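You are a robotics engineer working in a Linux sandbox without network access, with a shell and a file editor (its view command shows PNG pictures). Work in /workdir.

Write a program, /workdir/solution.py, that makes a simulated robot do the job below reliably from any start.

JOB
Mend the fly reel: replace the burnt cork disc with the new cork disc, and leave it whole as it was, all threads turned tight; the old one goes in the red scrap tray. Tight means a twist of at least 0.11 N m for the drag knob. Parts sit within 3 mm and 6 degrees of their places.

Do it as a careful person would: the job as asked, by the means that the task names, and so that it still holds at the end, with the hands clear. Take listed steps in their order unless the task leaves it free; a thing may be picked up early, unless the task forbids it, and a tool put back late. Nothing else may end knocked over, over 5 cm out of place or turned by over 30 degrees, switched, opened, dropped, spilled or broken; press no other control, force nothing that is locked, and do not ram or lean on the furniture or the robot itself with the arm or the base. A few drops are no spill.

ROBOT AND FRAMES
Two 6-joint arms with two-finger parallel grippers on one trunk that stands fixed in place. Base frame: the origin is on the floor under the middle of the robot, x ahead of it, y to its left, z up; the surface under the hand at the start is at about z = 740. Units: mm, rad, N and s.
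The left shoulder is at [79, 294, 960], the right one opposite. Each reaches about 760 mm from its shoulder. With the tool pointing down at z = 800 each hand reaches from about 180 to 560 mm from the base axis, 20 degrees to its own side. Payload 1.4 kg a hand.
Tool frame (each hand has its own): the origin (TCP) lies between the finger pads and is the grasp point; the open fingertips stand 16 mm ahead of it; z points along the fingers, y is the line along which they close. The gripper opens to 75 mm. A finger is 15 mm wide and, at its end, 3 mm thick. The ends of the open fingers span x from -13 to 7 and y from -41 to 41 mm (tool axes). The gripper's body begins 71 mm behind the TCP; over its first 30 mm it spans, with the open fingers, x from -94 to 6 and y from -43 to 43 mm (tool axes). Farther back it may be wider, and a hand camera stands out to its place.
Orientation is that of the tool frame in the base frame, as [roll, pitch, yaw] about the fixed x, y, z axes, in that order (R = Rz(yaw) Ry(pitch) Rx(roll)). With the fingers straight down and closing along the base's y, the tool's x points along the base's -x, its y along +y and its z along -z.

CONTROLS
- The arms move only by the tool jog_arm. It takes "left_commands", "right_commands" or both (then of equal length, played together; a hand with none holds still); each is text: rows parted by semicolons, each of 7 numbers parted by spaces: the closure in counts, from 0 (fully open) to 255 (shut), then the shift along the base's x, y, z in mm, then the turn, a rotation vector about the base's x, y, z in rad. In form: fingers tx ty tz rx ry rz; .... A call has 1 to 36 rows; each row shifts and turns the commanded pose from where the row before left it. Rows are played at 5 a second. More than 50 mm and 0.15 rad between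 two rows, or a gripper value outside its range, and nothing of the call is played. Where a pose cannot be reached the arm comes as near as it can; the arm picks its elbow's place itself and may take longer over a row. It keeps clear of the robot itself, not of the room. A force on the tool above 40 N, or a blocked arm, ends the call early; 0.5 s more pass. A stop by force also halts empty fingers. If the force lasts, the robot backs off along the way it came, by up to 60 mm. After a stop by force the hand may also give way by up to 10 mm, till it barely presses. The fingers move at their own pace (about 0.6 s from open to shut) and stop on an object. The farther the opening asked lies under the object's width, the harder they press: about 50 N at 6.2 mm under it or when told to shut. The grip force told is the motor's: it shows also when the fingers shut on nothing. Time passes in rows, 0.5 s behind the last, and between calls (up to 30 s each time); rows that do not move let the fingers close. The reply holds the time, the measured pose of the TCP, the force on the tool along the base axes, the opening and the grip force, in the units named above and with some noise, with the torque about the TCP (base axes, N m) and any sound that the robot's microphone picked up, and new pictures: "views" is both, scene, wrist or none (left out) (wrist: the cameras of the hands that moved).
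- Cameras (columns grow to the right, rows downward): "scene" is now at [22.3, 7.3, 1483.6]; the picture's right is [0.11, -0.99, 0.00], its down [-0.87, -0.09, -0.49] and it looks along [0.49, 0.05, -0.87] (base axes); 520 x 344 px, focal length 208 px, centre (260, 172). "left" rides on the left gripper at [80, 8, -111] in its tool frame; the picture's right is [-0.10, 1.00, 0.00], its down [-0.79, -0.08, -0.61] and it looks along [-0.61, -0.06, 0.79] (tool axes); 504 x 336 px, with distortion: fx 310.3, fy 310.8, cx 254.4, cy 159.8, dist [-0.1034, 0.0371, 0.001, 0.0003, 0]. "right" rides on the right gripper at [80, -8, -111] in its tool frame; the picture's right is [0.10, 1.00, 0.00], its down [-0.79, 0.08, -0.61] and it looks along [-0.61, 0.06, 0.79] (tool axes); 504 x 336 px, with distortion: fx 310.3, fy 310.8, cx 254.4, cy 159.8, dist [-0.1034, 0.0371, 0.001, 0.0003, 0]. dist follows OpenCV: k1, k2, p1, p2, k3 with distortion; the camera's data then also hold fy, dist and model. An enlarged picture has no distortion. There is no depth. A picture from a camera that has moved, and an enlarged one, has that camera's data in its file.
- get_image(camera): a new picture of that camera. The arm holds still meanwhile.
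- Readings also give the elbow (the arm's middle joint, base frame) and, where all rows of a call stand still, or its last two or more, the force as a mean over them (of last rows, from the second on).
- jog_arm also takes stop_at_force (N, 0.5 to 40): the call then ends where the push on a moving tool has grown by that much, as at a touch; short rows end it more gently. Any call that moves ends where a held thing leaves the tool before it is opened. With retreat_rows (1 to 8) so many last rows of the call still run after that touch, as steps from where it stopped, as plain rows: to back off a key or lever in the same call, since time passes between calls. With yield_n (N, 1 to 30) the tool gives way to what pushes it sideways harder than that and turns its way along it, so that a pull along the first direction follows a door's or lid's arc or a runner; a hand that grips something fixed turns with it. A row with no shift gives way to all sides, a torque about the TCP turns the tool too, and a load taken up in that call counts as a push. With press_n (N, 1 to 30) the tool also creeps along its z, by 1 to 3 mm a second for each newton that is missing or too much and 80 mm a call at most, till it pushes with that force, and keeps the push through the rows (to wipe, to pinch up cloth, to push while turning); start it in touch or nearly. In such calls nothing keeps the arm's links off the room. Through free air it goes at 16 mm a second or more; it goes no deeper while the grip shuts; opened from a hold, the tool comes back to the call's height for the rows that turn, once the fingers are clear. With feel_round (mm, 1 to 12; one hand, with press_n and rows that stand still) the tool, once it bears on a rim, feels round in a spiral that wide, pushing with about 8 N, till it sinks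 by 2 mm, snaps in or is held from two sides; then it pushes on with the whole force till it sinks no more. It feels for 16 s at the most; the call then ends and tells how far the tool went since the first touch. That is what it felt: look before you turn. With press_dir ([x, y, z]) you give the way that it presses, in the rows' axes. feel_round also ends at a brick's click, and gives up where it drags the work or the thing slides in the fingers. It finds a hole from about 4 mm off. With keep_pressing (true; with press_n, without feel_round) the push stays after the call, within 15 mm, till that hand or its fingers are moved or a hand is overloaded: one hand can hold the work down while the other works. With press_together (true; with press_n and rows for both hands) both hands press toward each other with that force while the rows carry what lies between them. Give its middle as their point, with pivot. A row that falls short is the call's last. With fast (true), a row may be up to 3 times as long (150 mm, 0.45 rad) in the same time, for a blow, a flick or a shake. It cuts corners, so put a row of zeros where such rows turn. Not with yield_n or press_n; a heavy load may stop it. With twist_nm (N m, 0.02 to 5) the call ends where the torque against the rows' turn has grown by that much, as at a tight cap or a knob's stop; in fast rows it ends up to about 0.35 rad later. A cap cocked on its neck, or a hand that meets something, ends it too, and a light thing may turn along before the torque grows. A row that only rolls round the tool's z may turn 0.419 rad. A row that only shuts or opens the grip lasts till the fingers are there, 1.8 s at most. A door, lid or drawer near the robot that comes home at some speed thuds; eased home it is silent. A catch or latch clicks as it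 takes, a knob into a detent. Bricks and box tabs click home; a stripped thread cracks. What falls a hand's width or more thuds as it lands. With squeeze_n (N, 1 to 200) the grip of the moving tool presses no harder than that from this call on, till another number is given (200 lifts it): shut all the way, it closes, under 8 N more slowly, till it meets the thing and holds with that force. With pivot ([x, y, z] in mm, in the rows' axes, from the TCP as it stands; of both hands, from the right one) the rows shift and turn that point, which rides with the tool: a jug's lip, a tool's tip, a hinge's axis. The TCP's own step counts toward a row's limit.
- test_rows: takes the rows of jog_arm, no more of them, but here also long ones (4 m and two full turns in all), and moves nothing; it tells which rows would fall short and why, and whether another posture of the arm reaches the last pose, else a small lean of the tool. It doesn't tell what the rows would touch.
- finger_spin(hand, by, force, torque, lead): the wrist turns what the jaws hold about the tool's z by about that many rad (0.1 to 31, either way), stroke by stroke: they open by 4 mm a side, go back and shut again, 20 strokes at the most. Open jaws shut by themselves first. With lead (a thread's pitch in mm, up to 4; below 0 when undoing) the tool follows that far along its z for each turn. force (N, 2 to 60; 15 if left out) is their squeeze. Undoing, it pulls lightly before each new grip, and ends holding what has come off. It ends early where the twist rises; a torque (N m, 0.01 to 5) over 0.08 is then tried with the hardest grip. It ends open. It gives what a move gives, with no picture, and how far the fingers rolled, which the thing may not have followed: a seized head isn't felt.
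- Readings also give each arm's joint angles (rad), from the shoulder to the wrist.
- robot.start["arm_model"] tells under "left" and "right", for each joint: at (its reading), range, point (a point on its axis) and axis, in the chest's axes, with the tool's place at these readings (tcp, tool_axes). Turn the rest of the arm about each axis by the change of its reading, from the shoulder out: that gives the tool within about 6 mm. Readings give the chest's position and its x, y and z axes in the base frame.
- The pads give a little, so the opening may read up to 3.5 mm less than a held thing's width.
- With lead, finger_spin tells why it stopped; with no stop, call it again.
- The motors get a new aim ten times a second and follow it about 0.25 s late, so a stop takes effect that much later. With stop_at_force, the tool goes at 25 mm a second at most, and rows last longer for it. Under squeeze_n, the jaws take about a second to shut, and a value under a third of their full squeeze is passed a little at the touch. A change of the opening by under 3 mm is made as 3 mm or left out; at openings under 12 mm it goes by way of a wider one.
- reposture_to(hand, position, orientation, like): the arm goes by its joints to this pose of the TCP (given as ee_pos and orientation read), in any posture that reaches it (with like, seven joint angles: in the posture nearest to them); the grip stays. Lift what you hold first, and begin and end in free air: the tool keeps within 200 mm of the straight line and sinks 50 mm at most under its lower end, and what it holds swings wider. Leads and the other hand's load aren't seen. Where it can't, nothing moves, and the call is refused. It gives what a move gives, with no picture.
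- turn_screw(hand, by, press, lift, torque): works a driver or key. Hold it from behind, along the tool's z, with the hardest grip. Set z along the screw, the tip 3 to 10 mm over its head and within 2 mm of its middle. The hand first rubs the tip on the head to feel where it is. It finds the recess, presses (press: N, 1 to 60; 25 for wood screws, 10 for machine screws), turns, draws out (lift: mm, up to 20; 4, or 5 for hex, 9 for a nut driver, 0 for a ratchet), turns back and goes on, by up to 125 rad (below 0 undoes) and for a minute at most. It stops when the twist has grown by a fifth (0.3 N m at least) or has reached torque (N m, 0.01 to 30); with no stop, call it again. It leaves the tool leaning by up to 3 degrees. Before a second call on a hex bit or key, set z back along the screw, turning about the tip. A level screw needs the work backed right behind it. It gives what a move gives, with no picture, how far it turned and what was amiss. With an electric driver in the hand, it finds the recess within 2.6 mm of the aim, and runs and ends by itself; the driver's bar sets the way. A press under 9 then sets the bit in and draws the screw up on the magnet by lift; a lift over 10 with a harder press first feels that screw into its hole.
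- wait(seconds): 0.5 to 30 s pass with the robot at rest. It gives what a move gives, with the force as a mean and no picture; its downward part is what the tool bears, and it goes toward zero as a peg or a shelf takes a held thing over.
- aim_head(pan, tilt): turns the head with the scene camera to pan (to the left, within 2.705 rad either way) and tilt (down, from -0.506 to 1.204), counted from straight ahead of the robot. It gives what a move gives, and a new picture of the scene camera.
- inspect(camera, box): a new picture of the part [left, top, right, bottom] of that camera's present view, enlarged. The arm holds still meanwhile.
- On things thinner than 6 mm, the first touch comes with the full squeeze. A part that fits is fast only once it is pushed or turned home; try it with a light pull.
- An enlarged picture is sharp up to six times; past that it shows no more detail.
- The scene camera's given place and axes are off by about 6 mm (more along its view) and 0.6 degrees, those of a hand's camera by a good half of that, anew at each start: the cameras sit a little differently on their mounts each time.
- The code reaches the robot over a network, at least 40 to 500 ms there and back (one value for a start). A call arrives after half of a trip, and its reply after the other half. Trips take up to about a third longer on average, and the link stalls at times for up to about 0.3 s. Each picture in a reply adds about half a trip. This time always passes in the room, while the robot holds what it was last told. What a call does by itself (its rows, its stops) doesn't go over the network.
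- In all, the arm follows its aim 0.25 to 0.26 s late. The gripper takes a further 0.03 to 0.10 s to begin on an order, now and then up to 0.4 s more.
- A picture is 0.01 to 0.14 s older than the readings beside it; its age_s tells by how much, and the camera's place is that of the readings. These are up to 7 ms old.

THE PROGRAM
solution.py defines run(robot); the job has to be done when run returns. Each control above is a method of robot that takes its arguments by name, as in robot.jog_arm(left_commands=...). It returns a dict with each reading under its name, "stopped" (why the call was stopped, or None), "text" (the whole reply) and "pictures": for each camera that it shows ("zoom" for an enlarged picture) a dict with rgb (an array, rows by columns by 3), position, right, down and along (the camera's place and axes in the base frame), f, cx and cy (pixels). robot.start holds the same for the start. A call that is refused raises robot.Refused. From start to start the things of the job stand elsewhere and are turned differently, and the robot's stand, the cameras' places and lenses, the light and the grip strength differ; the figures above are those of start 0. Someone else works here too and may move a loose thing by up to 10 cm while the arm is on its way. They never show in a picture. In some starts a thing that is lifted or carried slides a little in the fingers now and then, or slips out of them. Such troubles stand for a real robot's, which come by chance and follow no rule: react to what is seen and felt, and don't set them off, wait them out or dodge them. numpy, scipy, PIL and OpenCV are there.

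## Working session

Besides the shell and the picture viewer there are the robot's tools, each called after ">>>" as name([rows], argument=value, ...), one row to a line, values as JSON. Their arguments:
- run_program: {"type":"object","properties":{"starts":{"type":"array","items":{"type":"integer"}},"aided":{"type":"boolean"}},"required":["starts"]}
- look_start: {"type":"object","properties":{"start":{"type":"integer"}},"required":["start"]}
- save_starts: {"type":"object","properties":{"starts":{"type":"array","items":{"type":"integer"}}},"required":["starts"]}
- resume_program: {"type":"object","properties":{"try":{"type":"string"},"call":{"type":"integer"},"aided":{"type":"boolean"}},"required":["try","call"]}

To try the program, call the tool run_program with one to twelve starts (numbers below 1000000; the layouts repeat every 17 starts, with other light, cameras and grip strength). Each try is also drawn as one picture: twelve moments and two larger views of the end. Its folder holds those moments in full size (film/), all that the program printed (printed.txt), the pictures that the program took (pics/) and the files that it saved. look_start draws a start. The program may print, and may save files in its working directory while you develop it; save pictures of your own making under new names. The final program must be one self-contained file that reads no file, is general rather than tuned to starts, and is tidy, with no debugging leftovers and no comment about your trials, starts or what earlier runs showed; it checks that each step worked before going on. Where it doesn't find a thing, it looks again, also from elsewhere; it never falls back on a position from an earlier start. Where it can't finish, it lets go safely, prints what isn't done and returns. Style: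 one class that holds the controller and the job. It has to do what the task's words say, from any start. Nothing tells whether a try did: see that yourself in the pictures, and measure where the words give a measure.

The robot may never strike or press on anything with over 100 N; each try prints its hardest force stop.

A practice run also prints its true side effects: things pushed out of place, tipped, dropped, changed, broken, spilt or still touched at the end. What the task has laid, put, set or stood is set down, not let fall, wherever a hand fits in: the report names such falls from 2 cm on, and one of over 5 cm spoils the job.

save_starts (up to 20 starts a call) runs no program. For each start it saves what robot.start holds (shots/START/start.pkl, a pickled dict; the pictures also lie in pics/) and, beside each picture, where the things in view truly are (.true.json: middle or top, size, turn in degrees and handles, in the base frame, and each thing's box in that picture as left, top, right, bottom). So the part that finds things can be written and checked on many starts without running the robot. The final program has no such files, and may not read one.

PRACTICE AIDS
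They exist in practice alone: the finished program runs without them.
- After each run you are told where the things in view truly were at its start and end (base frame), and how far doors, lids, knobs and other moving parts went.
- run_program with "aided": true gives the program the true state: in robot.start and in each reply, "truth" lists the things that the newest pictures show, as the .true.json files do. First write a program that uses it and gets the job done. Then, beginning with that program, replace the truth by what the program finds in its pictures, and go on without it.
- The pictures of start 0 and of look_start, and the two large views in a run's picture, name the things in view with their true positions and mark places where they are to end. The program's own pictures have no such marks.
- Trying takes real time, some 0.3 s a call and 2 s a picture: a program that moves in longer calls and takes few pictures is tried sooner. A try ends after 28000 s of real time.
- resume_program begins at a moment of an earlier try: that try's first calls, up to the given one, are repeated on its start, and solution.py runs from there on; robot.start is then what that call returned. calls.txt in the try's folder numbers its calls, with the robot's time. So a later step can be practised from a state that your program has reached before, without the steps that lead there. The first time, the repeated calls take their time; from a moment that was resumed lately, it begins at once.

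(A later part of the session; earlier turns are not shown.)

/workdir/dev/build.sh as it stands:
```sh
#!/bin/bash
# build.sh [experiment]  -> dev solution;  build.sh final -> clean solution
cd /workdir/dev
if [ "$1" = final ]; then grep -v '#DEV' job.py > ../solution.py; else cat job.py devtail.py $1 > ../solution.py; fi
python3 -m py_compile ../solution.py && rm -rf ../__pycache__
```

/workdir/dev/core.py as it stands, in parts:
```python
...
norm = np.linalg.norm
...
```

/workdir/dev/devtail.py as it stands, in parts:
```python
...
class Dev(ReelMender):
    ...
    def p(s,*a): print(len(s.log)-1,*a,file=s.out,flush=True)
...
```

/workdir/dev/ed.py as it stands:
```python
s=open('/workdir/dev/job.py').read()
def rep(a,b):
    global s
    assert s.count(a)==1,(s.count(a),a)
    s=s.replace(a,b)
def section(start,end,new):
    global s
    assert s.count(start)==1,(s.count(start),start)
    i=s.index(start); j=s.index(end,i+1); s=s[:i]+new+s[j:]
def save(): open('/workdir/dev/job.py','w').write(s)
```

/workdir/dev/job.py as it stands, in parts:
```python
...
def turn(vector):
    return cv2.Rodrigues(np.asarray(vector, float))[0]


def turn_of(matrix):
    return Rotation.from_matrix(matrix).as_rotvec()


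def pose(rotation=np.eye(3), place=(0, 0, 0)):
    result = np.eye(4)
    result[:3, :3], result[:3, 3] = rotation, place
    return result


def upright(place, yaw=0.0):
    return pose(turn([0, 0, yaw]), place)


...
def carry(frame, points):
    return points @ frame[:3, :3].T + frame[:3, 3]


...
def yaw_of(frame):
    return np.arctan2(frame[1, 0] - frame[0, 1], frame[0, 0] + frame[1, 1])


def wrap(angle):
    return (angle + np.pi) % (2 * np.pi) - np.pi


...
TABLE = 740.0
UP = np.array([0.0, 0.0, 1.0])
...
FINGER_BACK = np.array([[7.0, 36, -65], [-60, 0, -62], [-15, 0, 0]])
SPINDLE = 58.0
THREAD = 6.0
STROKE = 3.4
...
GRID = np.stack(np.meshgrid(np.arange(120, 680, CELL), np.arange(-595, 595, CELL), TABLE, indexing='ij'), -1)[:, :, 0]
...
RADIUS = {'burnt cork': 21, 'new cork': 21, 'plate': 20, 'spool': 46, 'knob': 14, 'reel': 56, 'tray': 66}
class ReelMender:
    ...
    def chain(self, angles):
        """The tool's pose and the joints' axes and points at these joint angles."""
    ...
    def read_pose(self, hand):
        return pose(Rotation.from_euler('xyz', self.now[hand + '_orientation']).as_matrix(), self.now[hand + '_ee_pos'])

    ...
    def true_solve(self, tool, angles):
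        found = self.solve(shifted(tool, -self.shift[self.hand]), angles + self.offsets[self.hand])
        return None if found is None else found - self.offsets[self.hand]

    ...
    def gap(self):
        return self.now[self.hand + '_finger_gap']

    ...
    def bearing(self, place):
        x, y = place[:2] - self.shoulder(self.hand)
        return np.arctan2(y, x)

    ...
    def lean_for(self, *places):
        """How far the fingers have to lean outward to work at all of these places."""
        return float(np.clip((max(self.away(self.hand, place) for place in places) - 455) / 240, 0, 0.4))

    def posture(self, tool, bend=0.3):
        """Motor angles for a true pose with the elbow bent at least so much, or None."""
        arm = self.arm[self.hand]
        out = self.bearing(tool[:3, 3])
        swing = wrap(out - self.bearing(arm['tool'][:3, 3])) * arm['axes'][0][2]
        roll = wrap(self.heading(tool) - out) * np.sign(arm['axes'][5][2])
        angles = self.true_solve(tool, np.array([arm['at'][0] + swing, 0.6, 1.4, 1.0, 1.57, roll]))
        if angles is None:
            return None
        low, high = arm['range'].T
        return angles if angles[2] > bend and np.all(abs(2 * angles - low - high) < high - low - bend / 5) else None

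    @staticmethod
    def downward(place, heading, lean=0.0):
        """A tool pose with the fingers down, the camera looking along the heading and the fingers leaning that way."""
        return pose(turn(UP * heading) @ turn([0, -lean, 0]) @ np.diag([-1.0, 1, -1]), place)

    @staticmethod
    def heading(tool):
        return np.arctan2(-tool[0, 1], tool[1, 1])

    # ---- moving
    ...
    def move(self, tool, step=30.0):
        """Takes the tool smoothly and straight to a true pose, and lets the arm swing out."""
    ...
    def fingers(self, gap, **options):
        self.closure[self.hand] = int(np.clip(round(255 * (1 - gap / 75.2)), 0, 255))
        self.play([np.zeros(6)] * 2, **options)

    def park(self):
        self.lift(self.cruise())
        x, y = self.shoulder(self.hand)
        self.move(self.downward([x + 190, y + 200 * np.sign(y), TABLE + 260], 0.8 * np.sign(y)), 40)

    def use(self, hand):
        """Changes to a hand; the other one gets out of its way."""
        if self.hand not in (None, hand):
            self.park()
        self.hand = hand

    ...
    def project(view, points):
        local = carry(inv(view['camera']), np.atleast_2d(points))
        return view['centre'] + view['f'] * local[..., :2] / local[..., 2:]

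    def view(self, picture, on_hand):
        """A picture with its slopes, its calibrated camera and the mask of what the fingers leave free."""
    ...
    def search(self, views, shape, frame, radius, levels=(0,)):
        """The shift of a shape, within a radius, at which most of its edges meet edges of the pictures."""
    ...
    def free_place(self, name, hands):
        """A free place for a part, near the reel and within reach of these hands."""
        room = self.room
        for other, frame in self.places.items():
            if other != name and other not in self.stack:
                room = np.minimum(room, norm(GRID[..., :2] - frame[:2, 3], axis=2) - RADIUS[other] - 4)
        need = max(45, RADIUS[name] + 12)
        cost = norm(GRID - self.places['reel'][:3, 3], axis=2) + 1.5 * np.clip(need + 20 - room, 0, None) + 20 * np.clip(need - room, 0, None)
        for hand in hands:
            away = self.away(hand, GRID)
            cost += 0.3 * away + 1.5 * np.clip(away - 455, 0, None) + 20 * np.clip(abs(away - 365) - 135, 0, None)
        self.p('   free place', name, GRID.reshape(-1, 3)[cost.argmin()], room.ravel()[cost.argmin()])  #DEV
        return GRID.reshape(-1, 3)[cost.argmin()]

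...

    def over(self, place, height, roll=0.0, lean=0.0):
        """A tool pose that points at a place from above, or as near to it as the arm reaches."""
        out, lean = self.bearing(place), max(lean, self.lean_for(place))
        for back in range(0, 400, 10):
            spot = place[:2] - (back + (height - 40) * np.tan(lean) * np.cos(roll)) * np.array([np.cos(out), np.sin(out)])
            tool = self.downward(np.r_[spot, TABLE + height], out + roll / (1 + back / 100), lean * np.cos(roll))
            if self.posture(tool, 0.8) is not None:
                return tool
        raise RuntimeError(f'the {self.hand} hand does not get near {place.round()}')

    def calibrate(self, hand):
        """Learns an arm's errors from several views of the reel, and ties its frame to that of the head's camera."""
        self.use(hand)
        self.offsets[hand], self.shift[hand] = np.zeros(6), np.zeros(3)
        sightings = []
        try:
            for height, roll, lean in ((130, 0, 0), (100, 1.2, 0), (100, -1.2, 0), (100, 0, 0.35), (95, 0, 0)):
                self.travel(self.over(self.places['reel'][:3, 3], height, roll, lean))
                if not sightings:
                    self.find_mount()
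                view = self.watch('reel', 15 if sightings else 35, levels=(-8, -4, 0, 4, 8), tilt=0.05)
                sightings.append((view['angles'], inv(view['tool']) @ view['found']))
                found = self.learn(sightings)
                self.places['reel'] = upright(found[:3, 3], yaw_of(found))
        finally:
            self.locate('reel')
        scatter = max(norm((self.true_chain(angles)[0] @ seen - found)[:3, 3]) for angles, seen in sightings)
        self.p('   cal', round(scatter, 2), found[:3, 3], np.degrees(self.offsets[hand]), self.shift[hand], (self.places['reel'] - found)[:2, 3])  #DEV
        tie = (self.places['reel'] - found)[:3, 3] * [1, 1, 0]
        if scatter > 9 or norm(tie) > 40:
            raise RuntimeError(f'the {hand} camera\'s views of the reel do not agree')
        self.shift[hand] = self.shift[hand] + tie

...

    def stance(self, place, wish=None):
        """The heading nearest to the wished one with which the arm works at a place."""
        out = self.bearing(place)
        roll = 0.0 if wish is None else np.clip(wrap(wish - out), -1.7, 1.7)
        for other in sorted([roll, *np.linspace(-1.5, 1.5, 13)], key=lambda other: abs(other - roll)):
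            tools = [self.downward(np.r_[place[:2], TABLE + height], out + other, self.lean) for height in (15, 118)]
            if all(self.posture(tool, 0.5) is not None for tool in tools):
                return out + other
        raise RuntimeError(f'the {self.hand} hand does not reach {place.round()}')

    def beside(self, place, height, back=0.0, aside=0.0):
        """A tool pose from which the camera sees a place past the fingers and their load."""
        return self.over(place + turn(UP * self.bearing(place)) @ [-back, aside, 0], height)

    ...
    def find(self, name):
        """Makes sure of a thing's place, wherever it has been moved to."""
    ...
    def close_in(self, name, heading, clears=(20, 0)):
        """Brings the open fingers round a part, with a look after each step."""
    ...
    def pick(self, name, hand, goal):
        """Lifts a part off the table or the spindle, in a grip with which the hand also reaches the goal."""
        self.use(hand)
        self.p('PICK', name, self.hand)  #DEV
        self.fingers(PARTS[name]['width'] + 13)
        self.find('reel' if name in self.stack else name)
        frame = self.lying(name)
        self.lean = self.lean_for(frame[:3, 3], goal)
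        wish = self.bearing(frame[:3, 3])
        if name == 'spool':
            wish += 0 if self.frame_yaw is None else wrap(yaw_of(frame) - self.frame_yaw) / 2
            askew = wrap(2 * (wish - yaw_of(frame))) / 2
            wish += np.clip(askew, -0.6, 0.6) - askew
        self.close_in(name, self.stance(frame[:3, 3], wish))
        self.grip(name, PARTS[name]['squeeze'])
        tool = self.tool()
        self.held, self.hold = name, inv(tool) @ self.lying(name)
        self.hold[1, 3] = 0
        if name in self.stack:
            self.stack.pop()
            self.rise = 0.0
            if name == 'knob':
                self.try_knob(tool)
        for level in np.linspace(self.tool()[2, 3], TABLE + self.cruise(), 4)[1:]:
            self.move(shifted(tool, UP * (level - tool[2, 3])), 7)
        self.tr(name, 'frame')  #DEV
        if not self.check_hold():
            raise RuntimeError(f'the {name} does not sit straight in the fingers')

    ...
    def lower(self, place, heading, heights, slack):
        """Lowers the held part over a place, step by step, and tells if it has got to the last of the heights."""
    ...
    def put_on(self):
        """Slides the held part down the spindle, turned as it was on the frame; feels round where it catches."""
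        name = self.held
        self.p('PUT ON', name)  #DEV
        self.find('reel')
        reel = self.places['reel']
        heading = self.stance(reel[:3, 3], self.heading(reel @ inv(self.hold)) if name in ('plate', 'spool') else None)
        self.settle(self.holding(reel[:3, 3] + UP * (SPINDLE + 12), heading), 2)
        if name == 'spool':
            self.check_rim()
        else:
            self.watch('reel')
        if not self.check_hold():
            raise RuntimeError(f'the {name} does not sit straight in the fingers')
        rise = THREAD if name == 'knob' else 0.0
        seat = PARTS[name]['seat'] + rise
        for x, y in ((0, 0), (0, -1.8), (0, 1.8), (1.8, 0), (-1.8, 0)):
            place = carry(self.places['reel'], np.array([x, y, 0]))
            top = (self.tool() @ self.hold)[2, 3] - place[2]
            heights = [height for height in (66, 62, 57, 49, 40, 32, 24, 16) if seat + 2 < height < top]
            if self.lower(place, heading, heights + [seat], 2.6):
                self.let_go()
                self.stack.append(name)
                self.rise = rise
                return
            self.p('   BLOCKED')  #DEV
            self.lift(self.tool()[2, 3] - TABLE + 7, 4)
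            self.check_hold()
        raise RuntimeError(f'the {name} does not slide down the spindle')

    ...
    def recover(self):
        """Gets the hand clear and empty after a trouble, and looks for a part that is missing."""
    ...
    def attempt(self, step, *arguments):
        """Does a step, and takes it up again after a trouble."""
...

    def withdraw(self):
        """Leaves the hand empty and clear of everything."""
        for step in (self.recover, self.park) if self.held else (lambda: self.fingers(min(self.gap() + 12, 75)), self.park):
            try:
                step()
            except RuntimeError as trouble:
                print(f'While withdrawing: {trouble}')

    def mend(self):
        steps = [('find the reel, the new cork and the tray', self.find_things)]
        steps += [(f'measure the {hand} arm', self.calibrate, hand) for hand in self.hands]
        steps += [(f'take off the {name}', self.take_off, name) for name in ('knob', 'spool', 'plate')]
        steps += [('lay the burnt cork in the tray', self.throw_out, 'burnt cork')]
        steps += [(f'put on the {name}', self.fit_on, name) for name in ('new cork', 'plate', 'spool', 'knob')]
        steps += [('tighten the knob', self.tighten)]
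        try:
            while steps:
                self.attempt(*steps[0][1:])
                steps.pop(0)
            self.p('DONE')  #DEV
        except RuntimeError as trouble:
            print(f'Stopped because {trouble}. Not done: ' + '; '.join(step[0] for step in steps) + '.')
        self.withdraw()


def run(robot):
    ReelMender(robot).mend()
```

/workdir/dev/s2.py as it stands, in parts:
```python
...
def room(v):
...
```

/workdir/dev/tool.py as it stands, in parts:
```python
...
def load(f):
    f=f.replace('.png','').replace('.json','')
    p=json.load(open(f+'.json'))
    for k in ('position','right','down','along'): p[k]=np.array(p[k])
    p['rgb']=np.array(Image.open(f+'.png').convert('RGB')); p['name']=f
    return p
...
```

View /workdir/runs/022_start70/film.png

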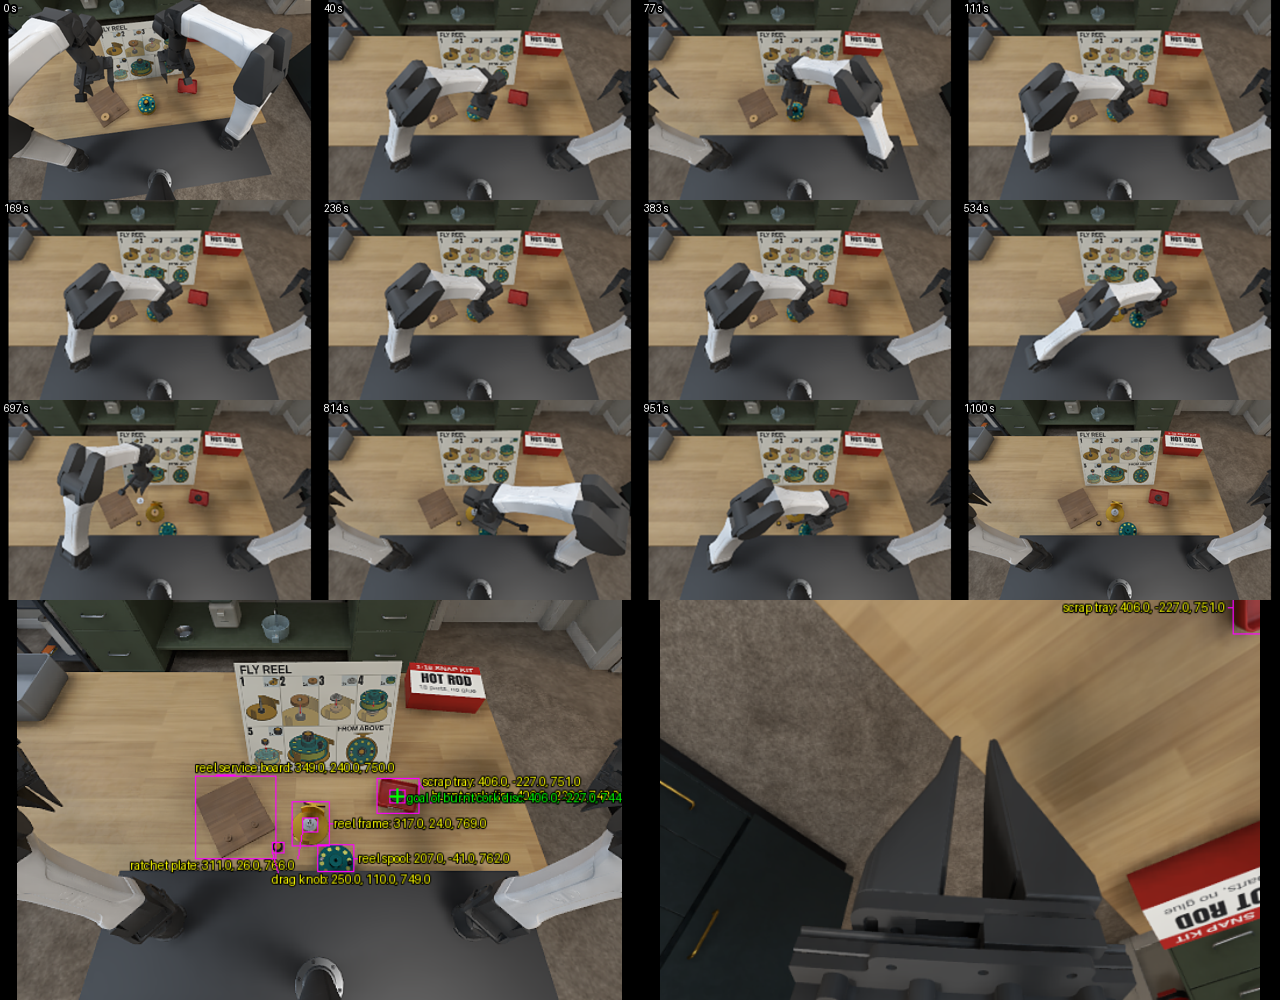

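```bash
cd /workdir && sed -n 222,268p runs/022_start79/out.txt | cut -c1-190; python3 - <<'E'
import pickle,glob,re,collections
for d in sorted(glob.glob('runs/019_*')+glob.glob('runs/022_*')+glob.glob('runs/018_*')):
    log,f=pickle.load(open(d+'/log.pkl','rb'))
    c=collections.Counter(); ns=[]
    for e in log:
        for l in e[3].get('text','').split('\n'):
            if 'out of reach' in l:
                c[re.sub(r'[\d.]+','',l.split('(')[-1])[:50]]+=1; ns.append(e[0])
    if c: print(d,dict(c),ns[:6])
E
```

```text
404 PICK spool right
408   see spool 0.9 [ 351.58 -151.61  739.  ] [0.05 0.07] -114.6 in tool [-2.16 -1.99 96.5 ]
411   see spool 0.92 [ 350.36 -151.1   739.23] [0.02 0.23] -114.5 in tool [ 0.07  1.58 64.06]
414   see spool 0.86 [ 349.62 -150.11  739.34] [0.07 0.24] -114.4 in tool [ 0.85  1.44 44.8 ]
417   see spool 0.83 [ 349.64 -150.39  739.29] [0.02 0.22] -114.4 in tool [-0.5  -0.69 44.04]
418 gripped t 800.6 [ 348.99 -149.86  783.05] [-0.11  0.18 30.73] F [0.7, 0.3, 0.1] T [-0.06, 0.1, -0.02] gap 33.1 34.9
421    truth [('reel frame', [340.0, -17.0, 769.0], -113.0, 0), ('reel spool', [353.0, -149.0, 833.0], -114.0, 0)]
422   see held spool 0.9 [ 351.01 -148.91  810.12] [-0.06  0.36] -114.4 in tool [-0.5  -0.12 43.77]
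422 PUT ON spool
424   see reel 0.85 [334.26 -11.41 736.24] [-0.04  0.08] -112.1 in tool [ -1.09  90.11 120.75]
426   see reel 0.75 [333.95 -12.29 736.31] [-0.  0.] -112.2 in tool [  0.92  -0.85 113.7 ]
427   see held spool 0.89 [334.86 -11.15 806.25] [-0.    0.24] -112.0 in tool [-0.43 -0.19 43.76]
428    down 66 [-0.06  0.15 67.57] [-0.1, -0.3, -0.8]
429    down 62 [-1.3  -1.66 59.82] [0.9, 0.7, -0.1]
430    down 57 [-0.93 -0.21 57.94] [-0.2, -0.8, -0.6]
431    down 49 [ 1.37  2.21 49.45] [3.6, 4.0, -0.7]
432    down 40 [-0.4   0.19 39.98] [-0.7, 1.2, 0.2]
433    down 32 [ 0.41 -0.2  34.92] [-1.0, 0.6, -0.5]
434    down 32 [-0.34 -0.12 29.35] [0.1, 0.1, -0.7]
435    down 24 [-0.73 -0.03 25.89] [-0.3, -1.1, 0.0]
436    down 16 [ 0.13 -1.35 14.47] [-0.3, 0.0, -0.2]
437    down 8 [ 0.08 -1.02 12.51] [2.3, 2.0, 1.8]
438    down 8 [ 0.07 -0.81 12.27] [0.7, 1.3, 3.3]
439    BLOCKED
442   see held spool 0.87 [333.89 -12.26 753.64] [ 0.33 -0.27] -111.8 in tool [-0.47 -0.2  43.83]
443    down 16 [ 0.75  0.02 17.23] [0.2, -0.3, -1.2]
444    down 8 [ 0.78  0.67 14.34] [0.8, -1.3, 0.5]
445    down 8 [ 0.64  1.06 12.67] [-0.6, -1.6, 1.4]
446    BLOCKED
449   see held spool 0.89 [332.5  -10.45 754.03] [-0.21 -0.02] -111.8 in tool [-0.45 -0.2  43.83]
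450    down 16 [-1.34  1.7  18.49] [-1.4, -0.7, -1.4]
451    down 8 [-0.77  1.69 13.73] [-1.0, -0.1, -0.2]
452    down 8 [-0.58  1.23 12.37] [-2.2, 0.2, 2.1]
453    BLOCKED
456   see held spool 0.9 [334.98 -11.21 756.23] [ 0.36 -0.24] -111.9 in tool [-0.43 -0.2  43.8 ]
457    down 16 [ 1.16  2.49 18.01] [0.7, 1.9, -1.3]
458    down 8 [ 1.47  2.45 12.93] [0.5, 0.9, 1.3]
459    down 8 [ 1.48  2.21 12.64] [0.1, -0.7, 2.2]
460    BLOCKED
462   see held spool 0.87 [333.69 -12.15 752.79] [ 0.01 -0.16] -111.8 in tool [-0.45 -0.22 43.81]
463    down 16 [-0.46 -1.21 17.79] [-0.8, -1.9, -0.6]
464    down 8 [-0.33 -0.86 12.83] [-1.7, -2.0, 1.1]
465    down 8 [ 0.42 -1.06 12.59] [0.0, -1.3, 1.5]
466    BLOCKED
469   see held spool 0.87 [334.72 -11.96 752.92] [0.19 0.39] -112.1 in tool [-0.44 -0.22 43.83]
469 TROUBLE the spool does not slide down the spindle
470    free place spool [ 350. -150.  740.] 78.38143314254528
runs/018_start4 {"row : the arm would meet the robot's body; short b": 1} [263]
runs/022_start70 {"row : the arm would meet the robot's body; short b": 203} [384, 386, 387, 388, 389, 390]
```

```bash
cd /workdir
cat > dev/e15.py <<'E'
def experiment(d):
    res=[]
    for hand in d.hands: d.use(hand)
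    d.park(); d.hand='right'
    d.move(d.downward([330,-150,950],0.5)); d.fingers(47)
    T0=d.read_pose('right'); first=True
    for y in (0,-150):
      for z in (760,800,840,880,920,1000):
        for lean in (0,-0.3,-0.6,0.3):
          for head in ((-90,-45,0,45,90,135) if y==0 else (-90,0,90)):
            if lean and (y or z not in (760,840)): continue
            G=d.downward([320,y,z],np.radians(head)); G=pose(turn([0,-lean,0])@G[:3,:3],G[:3,3])
            row=np.r_[(G-T0)[:3,3],turn_of(G[:3,:3]@T0[:3,:3].T)]
            text='96 '+' '.join(f'{v:.4f}' for v in row)+';96 -6 0 0 0 0 0'*35
            o=d.robot.test_rows(right_commands=text)
            if first: d.p({k:v for k,v in o.items() if k!='pictures'}); first=False
            res.append((G,y,z,lean,head,o['text'])); d.p(y,z,lean,head,o['text'][:170].replace('\n',' | '))
    pickle.dump(res,open('res.pkl','wb'))
E
dev/build.sh e15.py; python3 - <<'E'
import glob,re,numpy as np
Z=[]
for d in sorted(glob.glob('/workdir/runs/019_*')+glob.glob('/workdir/runs/022_*')):
    L=open(d+'/out.txt').read().split('\n'); r=[]
    for i,l in enumerate(L):
        if 'PUT ON' in l:
            k=[m for m in L[i+1:i+8] if 'see reel' in m]
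            if k: r.append((l.split()[-1][:2],round(float(re.search(r'\[(.*?)\]',k[-1])[1].split()[2])-740,1)))
    print(d[-2:],r[:4])
E
```

```text
13 [('co', 0.2), ('pl', 0.5), ('sp', -1.0), ('kn', 0.4)]
15 [('co', 0.3), ('pl', 0.3), ('sp', -0.1), ('kn', 0.3)]
31 [('co', 0.1), ('pl', 0.1), ('sp', 0.3), ('kn', 0.3)]
35 [('co', 0.5), ('pl', 0.6), ('sp', 1.7), ('kn', -0.5)]
39 [('co', 1.2), ('pl', 1.1), ('sp', 0.1), ('kn', 0.6)]
t4 [('co', 0.9), ('pl', 0.9), ('sp', 2.4), ('kn', -0.4)]
43 [('co', 0.2), ('pl', 0.9), ('sp', -0.2), ('kn', 0.4)]
47 [('co', -0.1), ('pl', 0.5), ('sp', -0.2), ('kn', 0.1)]
52 [('co', 0.4), ('pl', 0.9), ('sp', -0.2), ('kn', -0.2)]
56 [('co', 0.4), ('pl', 0.6), ('sp', 0.2), ('kn', -0.3)]
60 [('co', 0.9), ('pl', 1.0), ('sp', -0.1), ('kn', 1.1)]
66 [('co', 0.5), ('pl', 0.7), ('sp', 0.3), ('kn', 0.5)]
68 [('co', 0.9), ('pl', 0.6), ('sp', -0.1), ('kn', 0.4)]
69 [('co', 0.1), ('pl', 0.6), ('sp', 1.4), ('kn', -0.1)]
70 [('co', 0.6), ('pl', 0.3)]
71 [('co', 0.9), ('pl', 0.7), ('sp', 0.4), ('kn', 0.2)]
72 [('co', 0.9), ('pl', 0.6), ('sp', 0.5), ('kn', 0.0)]
73 [('co', 1.6), ('pl', 1.3), ('sp', -0.1), ('kn', -0.2)]
74 [('co', 0.3), ('pl', 0.9), ('sp', 1.3), ('kn', -0.2)]
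75 [('co', -0.1), ('pl', 0.6), ('sp', 1.6), ('kn', 0.0)]
76 [('co', 0.9), ('pl', 0.8), ('sp', -0.8), ('kn', 0.2)]
77 [('co', 1.1), ('pl', 1.0), ('sp', 0.1), ('kn', 0.5)]
78 [('co', 0.6), ('pl', 0.2), ('sp', 0.7), ('kn', -0.2)]
79 [('co', 0.7), ('pl', 1.0), ('sp', -3.7), ('sp', -3.9)]
```

>>> run_program(starts=[70], aided=true)

```text
start 70: the program ran to its end; ended at 27 s after 94 calls; force stops 0; side effects: none; picture: runs/023_start70/film.png
truly, at the start (base frame, mm): reel frame middle [319.0, 22.0, 769.0], turned -101.0 degrees; new cork disc middle [274.0, 244.0, 760.0], turned -59.0 degrees; reel spool middle [314.0, 23.0, 771.0], turned -101.0 degrees; drag knob middle [314.0, 23.0, 797.0], turned -101.0 degrees; red scrap tray top [405.0, -223.0, 744.0], turned 77.0 degrees; scrap tray middle [405.0, -223.0, 751.0], turned -103.0 degrees; reel service board middle [349.0, 240.0, 750.0], turned -59.0 degrees; leaflet middle [593.0, 2.0, 873.0], turned -89.0 degrees
truly, at the end (base frame, mm): reel frame middle [319.0, 22.0, 769.0], turned -101.0 degrees; new cork disc middle [274.0, 244.0, 760.0], turned -59.0 degrees; reel spool middle [314.0, 23.0, 771.0], turned -101.0 degrees; drag knob middle [314.0, 23.0, 797.0], turned -101.0 degrees; red scrap tray top [405.0, -223.0, 744.0], turned 77.0 degrees; scrap tray middle [405.0, -223.0, 751.0], turned -103.0 degrees; leaflet middle [593.0, 2.0, 873.0], turned -89.0 degrees; reel service board middle [349.0, 240.0, 750.0], turned -59.0 degrees
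```

```bash
cd /workdir && head -c 1500 runs/023_start70/out.txt; echo; python3 - <<'E'
import pickle,re
res=pickle.load(open('/workdir/runs/023_start70/res.pkl','rb'))
print(res[2][5][:1500])
E
```

```text
4 {'stopped': None, 'text': 'right hand would fall short: row 1, 2, 3, 4, 5, 6, 7, 8, 9, 10, 11, 12, 13, 14, 15, 16, 17, 18, 19, 20, 21, 22, 23, 24, 25, 26, 27, 28, 29, 30, 31, 32, 33, 34, 35, 36 (row 1: joint 6 at its end (1 is at the shoulder); short by 27.0 mm and 0.227 rad; no clear posture reaches the last pose from here)', 'right hand would fall short': 'row 1, 2, 3, 4, 5, 6, 7, 8, 9, 10, 11, 12, 13, 14, 15, 16, 17, 18, 19, 20, 21, 22, 23, 24, 25, 26, 27, 28, 29, 30, 31, 32, 33, 34, 35, 36 (row 1: joint 6 at its end (1 is at the shoulder); short by 27.0 mm and 0.227 rad; no clear posture reaches the last pose from here)', 'truth': [{'name': 'reel frame', 'centre': [319.0, 22.0, 769.0], 'size': [104.0, 116.0, 58.0], 'yaw': -101.0, 'tilt': 0, 'foot_top_z': [740.0, 798.0]}, {'name': 'new cork disc', 'centre': [274.0, 244.0, 760.0], 'size': [42.0, 42.0, 8.0], 'yaw': -59.0, 'tilt': 0, 'foot_top_z': [756.0, 764.0]}, {'name': 'reel spool', 'centre': [314.0, 23.0, 771.0], 'size': [92.0, 92.0, 44.0], 'yaw': -101.0, 'tilt': 0, 'foot_top_z': [749.0, 793.0]}, {'name': 'drag knob', 'centre': [314.0, 23.0, 797.0], 'size': [28.0, 28.0, 18.0], 'yaw': -101.0, 'tilt': 0, 'foot_top_z': [788.0, 806.0]}, {'name': 'red scrap tray', 'top': [405.0, -223.0, 744.0], 'size': [100.0, 80.0], 'yaw': 77.0}, {'name': 'scrap tray', 'centre': [405.0, -223.0, 751.0], 'size': [110.0, 90.0, 22.0], 'yaw': -103.0, 'tilt': 0, 'foot_top_z': [740.0, 762.0]}, {'name': 'leaflet', 'centre': [593.0, 2.0, 873.0], 's
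right hand would fall short: row 27, 28, 29, 30, 31, 32, 33, 34, 35, 36 (row 27: the arm would meet the robot's body; short by 8.0 mm and 0.0 rad; no clear posture reaches the last pose from here)
```

```bash
cd /workdir && python3 - <<'E'
import pickle,re,collections
res=pickle.load(open('/workdir/runs/023_start70/res.pkl','rb'))
T=collections.OrderedDict()
for G,y,z,lean,head,t in res:
    m=re.search(r'\(row (\d+): (.*?);',t)
    T.setdefault((y,z,lean),[]).append(f"{head}:{320-6*(int(m[1])-1)}{'B' if 'body' in m[2] else '('+m[2][:7]+')'}" if m else f'{head}:ok')
for k,v in T.items(): print(k,' '.join(v))
import numpy as np
log,f=pickle.load(open('/workdir/runs/023_start70/log.pkl','rb'))
print(log[0][3]['arm_model']['right'])
E
```

```text
(0, 760, 0) -90:320(joint 6) -45:194B 0:164B 45:200B 90:206B 135:260B
(0, 760, -0.3) -90:320(joint 6) -45:182B 0:152B 45:182B 90:188B 135:236B
(0, 760, -0.6) -90:320(joint 6) -45:170B 0:320(joint 4) 45:320(joint 4) 90:320(joint 4) 135:212B
(0, 760, 0.3) -90:320(joint 6) -45:278B 0:290B 45:260B 90:224B 135:272B
(0, 800, 0) -90:320(joint 6) -45:194B 0:164B 45:194B 90:206B 135:260B
(0, 840, 0) -90:320(joint 6) -45:188B 0:164B 45:188B 90:194B 135:206B
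(0, 840, -0.3) -90:320(joint 6) -45:188B 0:170B 45:188B 90:188B 135:194B
(0, 840, -0.6) -90:320(joint 4) -45:320(joint 4) 0:320(joint 4) 45:320(joint 4) 90:320(joint 4) 135:320(joint 4)
(0, 840, 0.3) -90:320(joint 6) -45:194B 0:170B 45:194B 90:206B 135:254B
(0, 880, 0) -90:320(joint 6) -45:ok 0:ok 45:ok 90:ok 135:ok
(0, 920, 0) -90:320(joint 6) -45:ok 0:ok 45:ok 90:ok 135:ok
(0, 1000, 0) -90:320(joint 6) -45:ok 0:320(joint 4) 45:320(joint 4) 90:320(joint 4) 135:ok
(-150, 760, 0) -90:248(joint 6) 0:164B 90:206B
(-150, 800, 0) -90:248(joint 6) 0:164B 90:206B
(-150, 840, 0) -90:248(joint 6) 0:164B 90:194B
(-150, 880, 0) -90:248(joint 6) 0:ok 90:ok
(-150, 920, 0) -90:248(joint 6) 0:ok 90:ok
(-150, 1000, 0) -90:248(joint 6) 0:ok 90:ok
{'at': [0.55938, 0.30613, 0.0, 1.44217, 1.39277, 1.56696, 0.55833], 'range': [[-2.58309, 3.01942], [-1.53589, 2.05949], [0.0, 0.0], [0.03491, 3.05433], [-1.53589, 1.53589], [0.03491, 3.10669], [-2.05949, 2.05949]], 'point': [[60.0, -300.0, -40.9], [76.9, -289.4, 0.0], [76.9, -289.4, 0.0], [144.4, -247.2, 251.7], [357.7, -113.6, 267.6], [391.3, -92.6, 193.6], [357.7, -113.4, 158.3]], 'axis': [[0.0, 0.0, 1.0], [-0.5307, 0.8476, 0.0], [0.0, 0.0, 0.0], [-0.5307, 0.8476, 0.0], [-0.5307, 0.8476, 0.0], [-0.8476, -0.5307, -0.0007], [-0.0014, 0.0036, -1.0]], 'slides': [False, False, False, False, False, False, False], 'tcp': [313.6, -113.0, 27.3], 'tool_axes': [[-1.0, -0.0011, 0.0014], [-0.001, 1.0, 0.0036], [-0.0014, 0.0036, -1.0]]}
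```

```bash
cd /workdir/dev && cat > /tmp/body.py <<'E'
import pickle,re,numpy as np
res=pickle.load(open('/workdir/runs/023_start70/res.pkl','rb'))
H=np.array([(x,y*s,z) for x,y,z in ((7,41,-5),(-13,41,-5),(6,45,-71),(-94,45,-71),(100,20,-132)) for s in (-1,1)])
for G,y,z,lean,head,t in res:
    m=re.search(r'\(row (\d+): (.*?);',t)
    if m and 'body' not in m[2]: continue
    P=H@G[:3,:3].T+[0,y,z]; low=P[:,2]<885
    print((y,z,lean,head),320-6*(int(m[1])-1) if m else 'ok',round(166-P[low,0].min()) if low.any() else 'ok',end=' | ')
E
python3 /tmp/body.py
```

```text
(0, 760, 0, -45) 194 202 | (0, 760, 0, 0) 164 173 | (0, 760, 0, 45) 200 202 | (0, 760, 0, 90) 206 211 | (0, 760, 0, 135) 260 264 | (0, 760, -0.3, -45) 182 197 | (0, 760, -0.3, 0) 152 171 | (0, 760, -0.3, 45) 182 197 | (0, 760, -0.3, 90) 188 204 | (0, 760, -0.3, 135) 236 239 | (0, 760, -0.6, -45) 170 191 | (0, 760, -0.6, 135) 212 207 | (0, 760, 0.3, -45) 278 286 | (0, 760, 0.3, 0) 290 301 | (0, 760, 0.3, 45) 260 286 | (0, 760, 0.3, 90) 224 230 | (0, 760, 0.3, 135) 272 281 | (0, 800, 0, -45) 194 202 | (0, 800, 0, 0) 164 173 | (0, 800, 0, 45) 194 202 | (0, 800, 0, 90) 206 211 | (0, 800, 0, 135) 260 264 | (0, 840, 0, -45) 188 200 | (0, 840, 0, 0) 164 173 | (0, 840, 0, 45) 188 200 | (0, 840, 0, 90) 194 207 | (0, 840, 0, 135) 206 204 | (0, 840, -0.3, -45) 188 197 | (0, 840, -0.3, 0) 170 171 | (0, 840, -0.3, 45) 188 197 | (0, 840, -0.3, 90) 188 204 | (0, 840, -0.3, 135) 194 201 | (0, 840, 0.3, -45) 194 200 | (0, 840, 0.3, 0) 170 174 | (0, 840, 0.3, 45) 194 200 | (0, 840, 0.3, 90) 206 207 | (0, 840, 0.3, 135) 254 281 | (0, 880, 0, -45) ok ok | (0, 880, 0, 0) ok ok | (0, 880, 0, 45) ok ok | (0, 880, 0, 90) ok ok | (0, 880, 0, 135) ok ok | (0, 920, 0, -45) ok ok | (0, 920, 0, 0) ok ok | (0, 920, 0, 45) ok ok | (0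, 920, 0, 90) ok ok | (0, 920, 0, 135) ok ok | (0, 1000, 0, -45) ok ok | (0, 1000, 0, 135) ok ok | (-150, 760, 0, 0) 164 173 | (-150, 760, 0, 90) 206 211 | (-150, 800, 0, 0) 164 173 | (-150, 800, 0, 90) 206 211 | (-150, 840, 0, 0) 164 173 | (-150, 840, 0, 90) 194 207 | (-150, 880, 0, 0) ok ok | (-150, 880, 0, 90) ok ok | (-150, 920, 0, 0) ok ok | (-150, 920, 0, 90) ok ok | (-150, 1000, 0, 0) ok ok | (-150, 1000, 0, 90) ok ok | 
```

```bash
cd /workdir/dev && cat > /tmp/p.py <<'E'
from ed import *
rep("""SPINDLE = 58.0
""","""HULL = np.array([(x, side * y, z) for side in (-1, 1)
                 for x, y, z in ((7, 41, -5), (-13, 41, -5), (6, 45, -71), (-94, 45, -71), (100, 20, -132))])
DECK_FRONT, DECK_TOP = 150.0, 885.0
SPINDLE = 58.0
""")
section("    def posture(self","    @staticmethod\n    def downward",'''    def posture(self, tool, margin=0.3):
        """Motor angles for a true pose that keep a margin to the joints' ends and to the robot's deck, or None."""
        arm = self.arm[self.hand]
        out = self.bearing(tool[:3, 3])
        swing = wrap(out - self.bearing(arm['tool'][:3, 3])) * arm['axes'][0][2]
        roll = wrap(self.heading(tool) - out) * np.sign(arm['axes'][5][2])
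        angles = self.true_solve(tool, np.array([arm['at'][0] + swing, 0.6, 1.4, 1.0, 1.57, roll]))
        if angles is None:
            return None
        x, _, z = carry(self.chain(angles)[0], HULL).T
        low, high = arm['range'].T
        clear = np.all((x > DECK_FRONT + 30 * margin) | (z > DECK_TOP))
        bent = angles[2] > margin and np.all(abs(2 * angles - low - high) < high - low - margin / 5)
        return angles if clear and bent else None

''')
section("    def over(self","    def calibrate",'''    def over(self, place, height, roll=0.0, lean=0.0):
        """A tool pose that points at a place from above, or as near to it as the arm reaches."""
        out, lean = self.bearing(place), max(lean, self.lean_for(place))
        for back in range(0, 400, 10):
            for level in (height, max(height, DECK_TOP + 10 - TABLE)):
                behind = back + (level - 40) * np.tan(lean) * np.cos(roll)
                spot = np.r_[place[:2], TABLE + level] - turn(UP * out) @ [behind, 0, 0]
                tool = self.downward(spot, out + roll / (1 + back / 100), lean * np.cos(roll))
                if self.posture(tool, 0.8) is not None:
                    return tool
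        raise RuntimeError(f'the {self.hand} hand does not get near {place.round()}')

''')
section("    def stance(self","    def beside",'''    def stance(self, place, wish=None, handle=None):
        """The heading nearest to the wished one with which the arm works at a place, and misses a spool's handle."""
        out = self.bearing(place)
        roll = 0.0 if wish is None else np.clip(wrap(wish - out), -1.7, 1.7)
        for other in sorted([roll, *np.linspace(-1.7, 1.7, 35)], key=lambda other: abs(other - roll)):
            if handle is None or abs(np.sin(out + other - handle)) < 0.89:
                tools = [self.downward(np.r_[place[:2], TABLE + z], out + other, self.lean) for z in (15, 118)]
                if all(self.posture(tool, 0.5) is not None for tool in tools):
                    return out + other
        raise RuntimeError(f'the {self.hand} hand does not reach {place.round()}')

''')
rep("""        wish = self.bearing(frame[:3, 3])
        if name == 'spool':
            wish += 0 if self.frame_yaw is None else wrap(yaw_of(frame) - self.frame_yaw) / 2
            askew = wrap(2 * (wish - yaw_of(frame))) / 2
            wish += np.clip(askew, -0.6, 0.6) - askew
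        self.close_in(name, self.stance(frame[:3, 3], wish))
""","""        wish, handle = self.bearing(frame[:3, 3]), None
        if name == 'spool':
            handle = yaw_of(frame)
            wish += 0 if self.frame_yaw is None else wrap(handle - self.frame_yaw) / 2
            askew = wrap(2 * (wish - handle)) / 2
            wish += np.clip(askew, -0.6, 0.6) - askew
        self.close_in(name, self.stance(frame[:3, 3], wish, handle))
""")
rep("""                    break
        return view
""","""                    break
            if norm(miss) > 7:
                raise RuntimeError(f'the fingers do not get round the {name}')
        return view
""")
rep("""        for hand in hands:
            away = self.away(hand, GRID)
""","""        cost += 2 * np.clip(DECK_FRONT + 160 - GRID[..., 0], 0, None)
        for hand in hands:
            away = self.away(hand, GRID)
""")
rep("""        self.find('reel')
        reel = self.places['reel']
        heading""","""        self.find('reel')
        reel = self.places['reel']
        reel[2, 3] = TABLE
        heading""")
rep("""            if self.lower(place, heading, heights + [seat], 2.6):
""","""            if self.lower(place, heading, heights, 2.6) and self.lower(place, heading, [seat], 2.6 if rise else 5):
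""")
section("    def withdraw(self","    def mend",'''    def withdraw(self):
        """Leaves the hand empty, open and clear of everything."""
        self.missing = None
        if self.held:
            self.recover()
        self.fingers(min(self.gap() + 12, 75))
        self.park()

''')
rep("""        self.withdraw()


def run""","""        try:
            self.attempt(self.withdraw)
        except RuntimeError as trouble:
            print(f'The hand is not clear because {trouble}.')


def run""")
save()
E
PYTHONPATH=.:$PYTHONPATH python3 /tmp/p.py && ./build.sh && sed -n 1,40p replay.py
```

```text
"""dev-only: rebuild views of a run offline; free-dimension fits with Core-style shapes"""
import sys,glob,pickle,os
sys.path.insert(0,'/workdir/dev')
import job
from job import *
Core=ReelMender
from PIL import Image
from scipy.optimize import least_squares
np.set_printoptions(precision=2,suppress=True,linewidth=200)
class Fake: pass
def open_run(d,cls=None):
    d=d if d[0]=='/' else '/workdir/runs/'+d; log,fits=pickle.load(open(d+'/log.pkl','rb'))
    files=sorted(f for f in glob.glob(d+'/pics/*.png') if not os.path.basename(f).startswith('000'))
    files.sort(key=lambda f:int(os.path.basename(f).split('_')[0])); k=0
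    for c,p in log[0][3]['pictures'].items():
        if os.path.exists(f'{d}/pics/000_{c}.png'): p['rgb']=np.array(Image.open(f'{d}/pics/000_{c}.png').convert('RGB'))
    for e in log[1:]:
        for c,p in (e[3].get('pictures') or {}).items():
            p['file']=files[k] if k<len(files) else None; k+=1
    r=Fake(); r.start=log[0][3]; c=(cls or ReelMender)(r); c.log=log; c.fits=fits; c.dir=d
    c.p=c.seen=c.show=c.tr=lambda *a,**k:None
    c.truth={}
    for e in log:
        for t in e[3].get('truth') or []: c.truth.setdefault(t['name'],t)
    return c
def get(c,n):
    """view of log entry n, with the controller's state of that time"""
    e=c.log[n]; p=dict(list(e[3]['pictures'].values())[0]); p['rgb']=np.array(Image.open(p['file']).convert('RGB'))
    c.now=[x[3] for x in c.log[:n+1] if 'left_ee_pos' in x[3]][-1]
    for k,x in e[4].items(): setattr(c,k,x.copy() if isinstance(x,(dict,list)) else x)
    v=c.view(p,e[2].get('camera') in('left','right')); v['n']=n; return v
def samples(shape,eye):
    P,T=[],[]
    for x,y,r,z,*a in shape.get('rings',()):
        a0,a1=np.radians(a) if a else (0,2*np.pi); n=int(shape.get('n',60)); t=a0+(np.arange(n)+.5)*(a1-a0)/n
        P.append(np.c_[x+r*np.cos(t),y+r*np.sin(t),0*t+z]); T.append(np.c_[-np.sin(t),np.cos(t),0*t])
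    L=[np.array(l,float) for l in shape.get('lines',())]
    for r,lo,hi in shape.get('flanks',()):
        for s in(-1,1):
            t=np.arctan2(eye[1],eye[0])+s*np.arccos(min(1,r/norm(eye[:2]))); L.append(np.array([[r*np.cos(t),r*np.sin(t),z] for z in(lo,hi)]))
```

```bash
cd /workdir/dev && cat > e16.py <<'E'
class Chaos(Dev):
    def free_place(s,name,hands):
        p=Dev.free_place(s,name,hands)
        if len(hands)==1 and name not in s.odd and s.rng.random()<0.5:
            s.odd.add(name); room=s.room.copy()
            for o,f in s.places.items():
                if o!=name and o not in s.stack: room=np.minimum(room,norm(GRID[...,:2]-f[:2,3],axis=2)-RADIUS[o]-4)
            ok=(room>RADIUS[name]-(8 if name=='spool' else -8))&(GRID[...,0]<(218 if name=='spool' else 205))&(GRID[...,0]>185)&(abs(GRID[...,1]-s.places['reel'][1,3])<170)&(norm(GRID-s.places['reel'][:3,3],axis=2)>RADIUS[name]+80)
            if ok.any(): c=GRID[ok]; p=c[s.rng.integers(len(c))]; s.p('FAKE deck place',name,p)
        return p
    def find(s,name):
        u=s.rng.random()
        if u<0.4 and s.fakes<6:
            s.fakes+=1; a=s.rng.uniform(0,6.28); r=s.rng.uniform(50,100) if u>0.07 else 260
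            f=s.places[name]; q=f[:3,3]+r*np.array([np.cos(a),np.sin(a),0]); q[0]=np.clip(q[0],200,520)
            s.places[name]=upright(q,yaw_of(f)+s.rng.uniform(-.5,.5)); s.p('FAKE',name,(q-f[:3,3])[:2].round(),'held',s.held)
            Dev.find(s,name); s.p('FOUND',name,(s.places[name]-f)[:3,3].round(),round(np.degrees(wrap(yaw_of(s.places[name])-yaw_of(f))))); return
        Dev.find(s,name)
def run(robot):
    d=Chaos(robot); d.rng=np.random.default_rng(int(d.now['pictures']['scene']['rgb'].sum())); d.odd=set(); d.fakes=0
    try: experiment(d)
    except Exception as e: traceback.print_exc(file=d.out); print(repr(e)[:90])
    finally: d.save(); d.out.flush()
E
./build.sh e16.py
```

```text
(no output)
```

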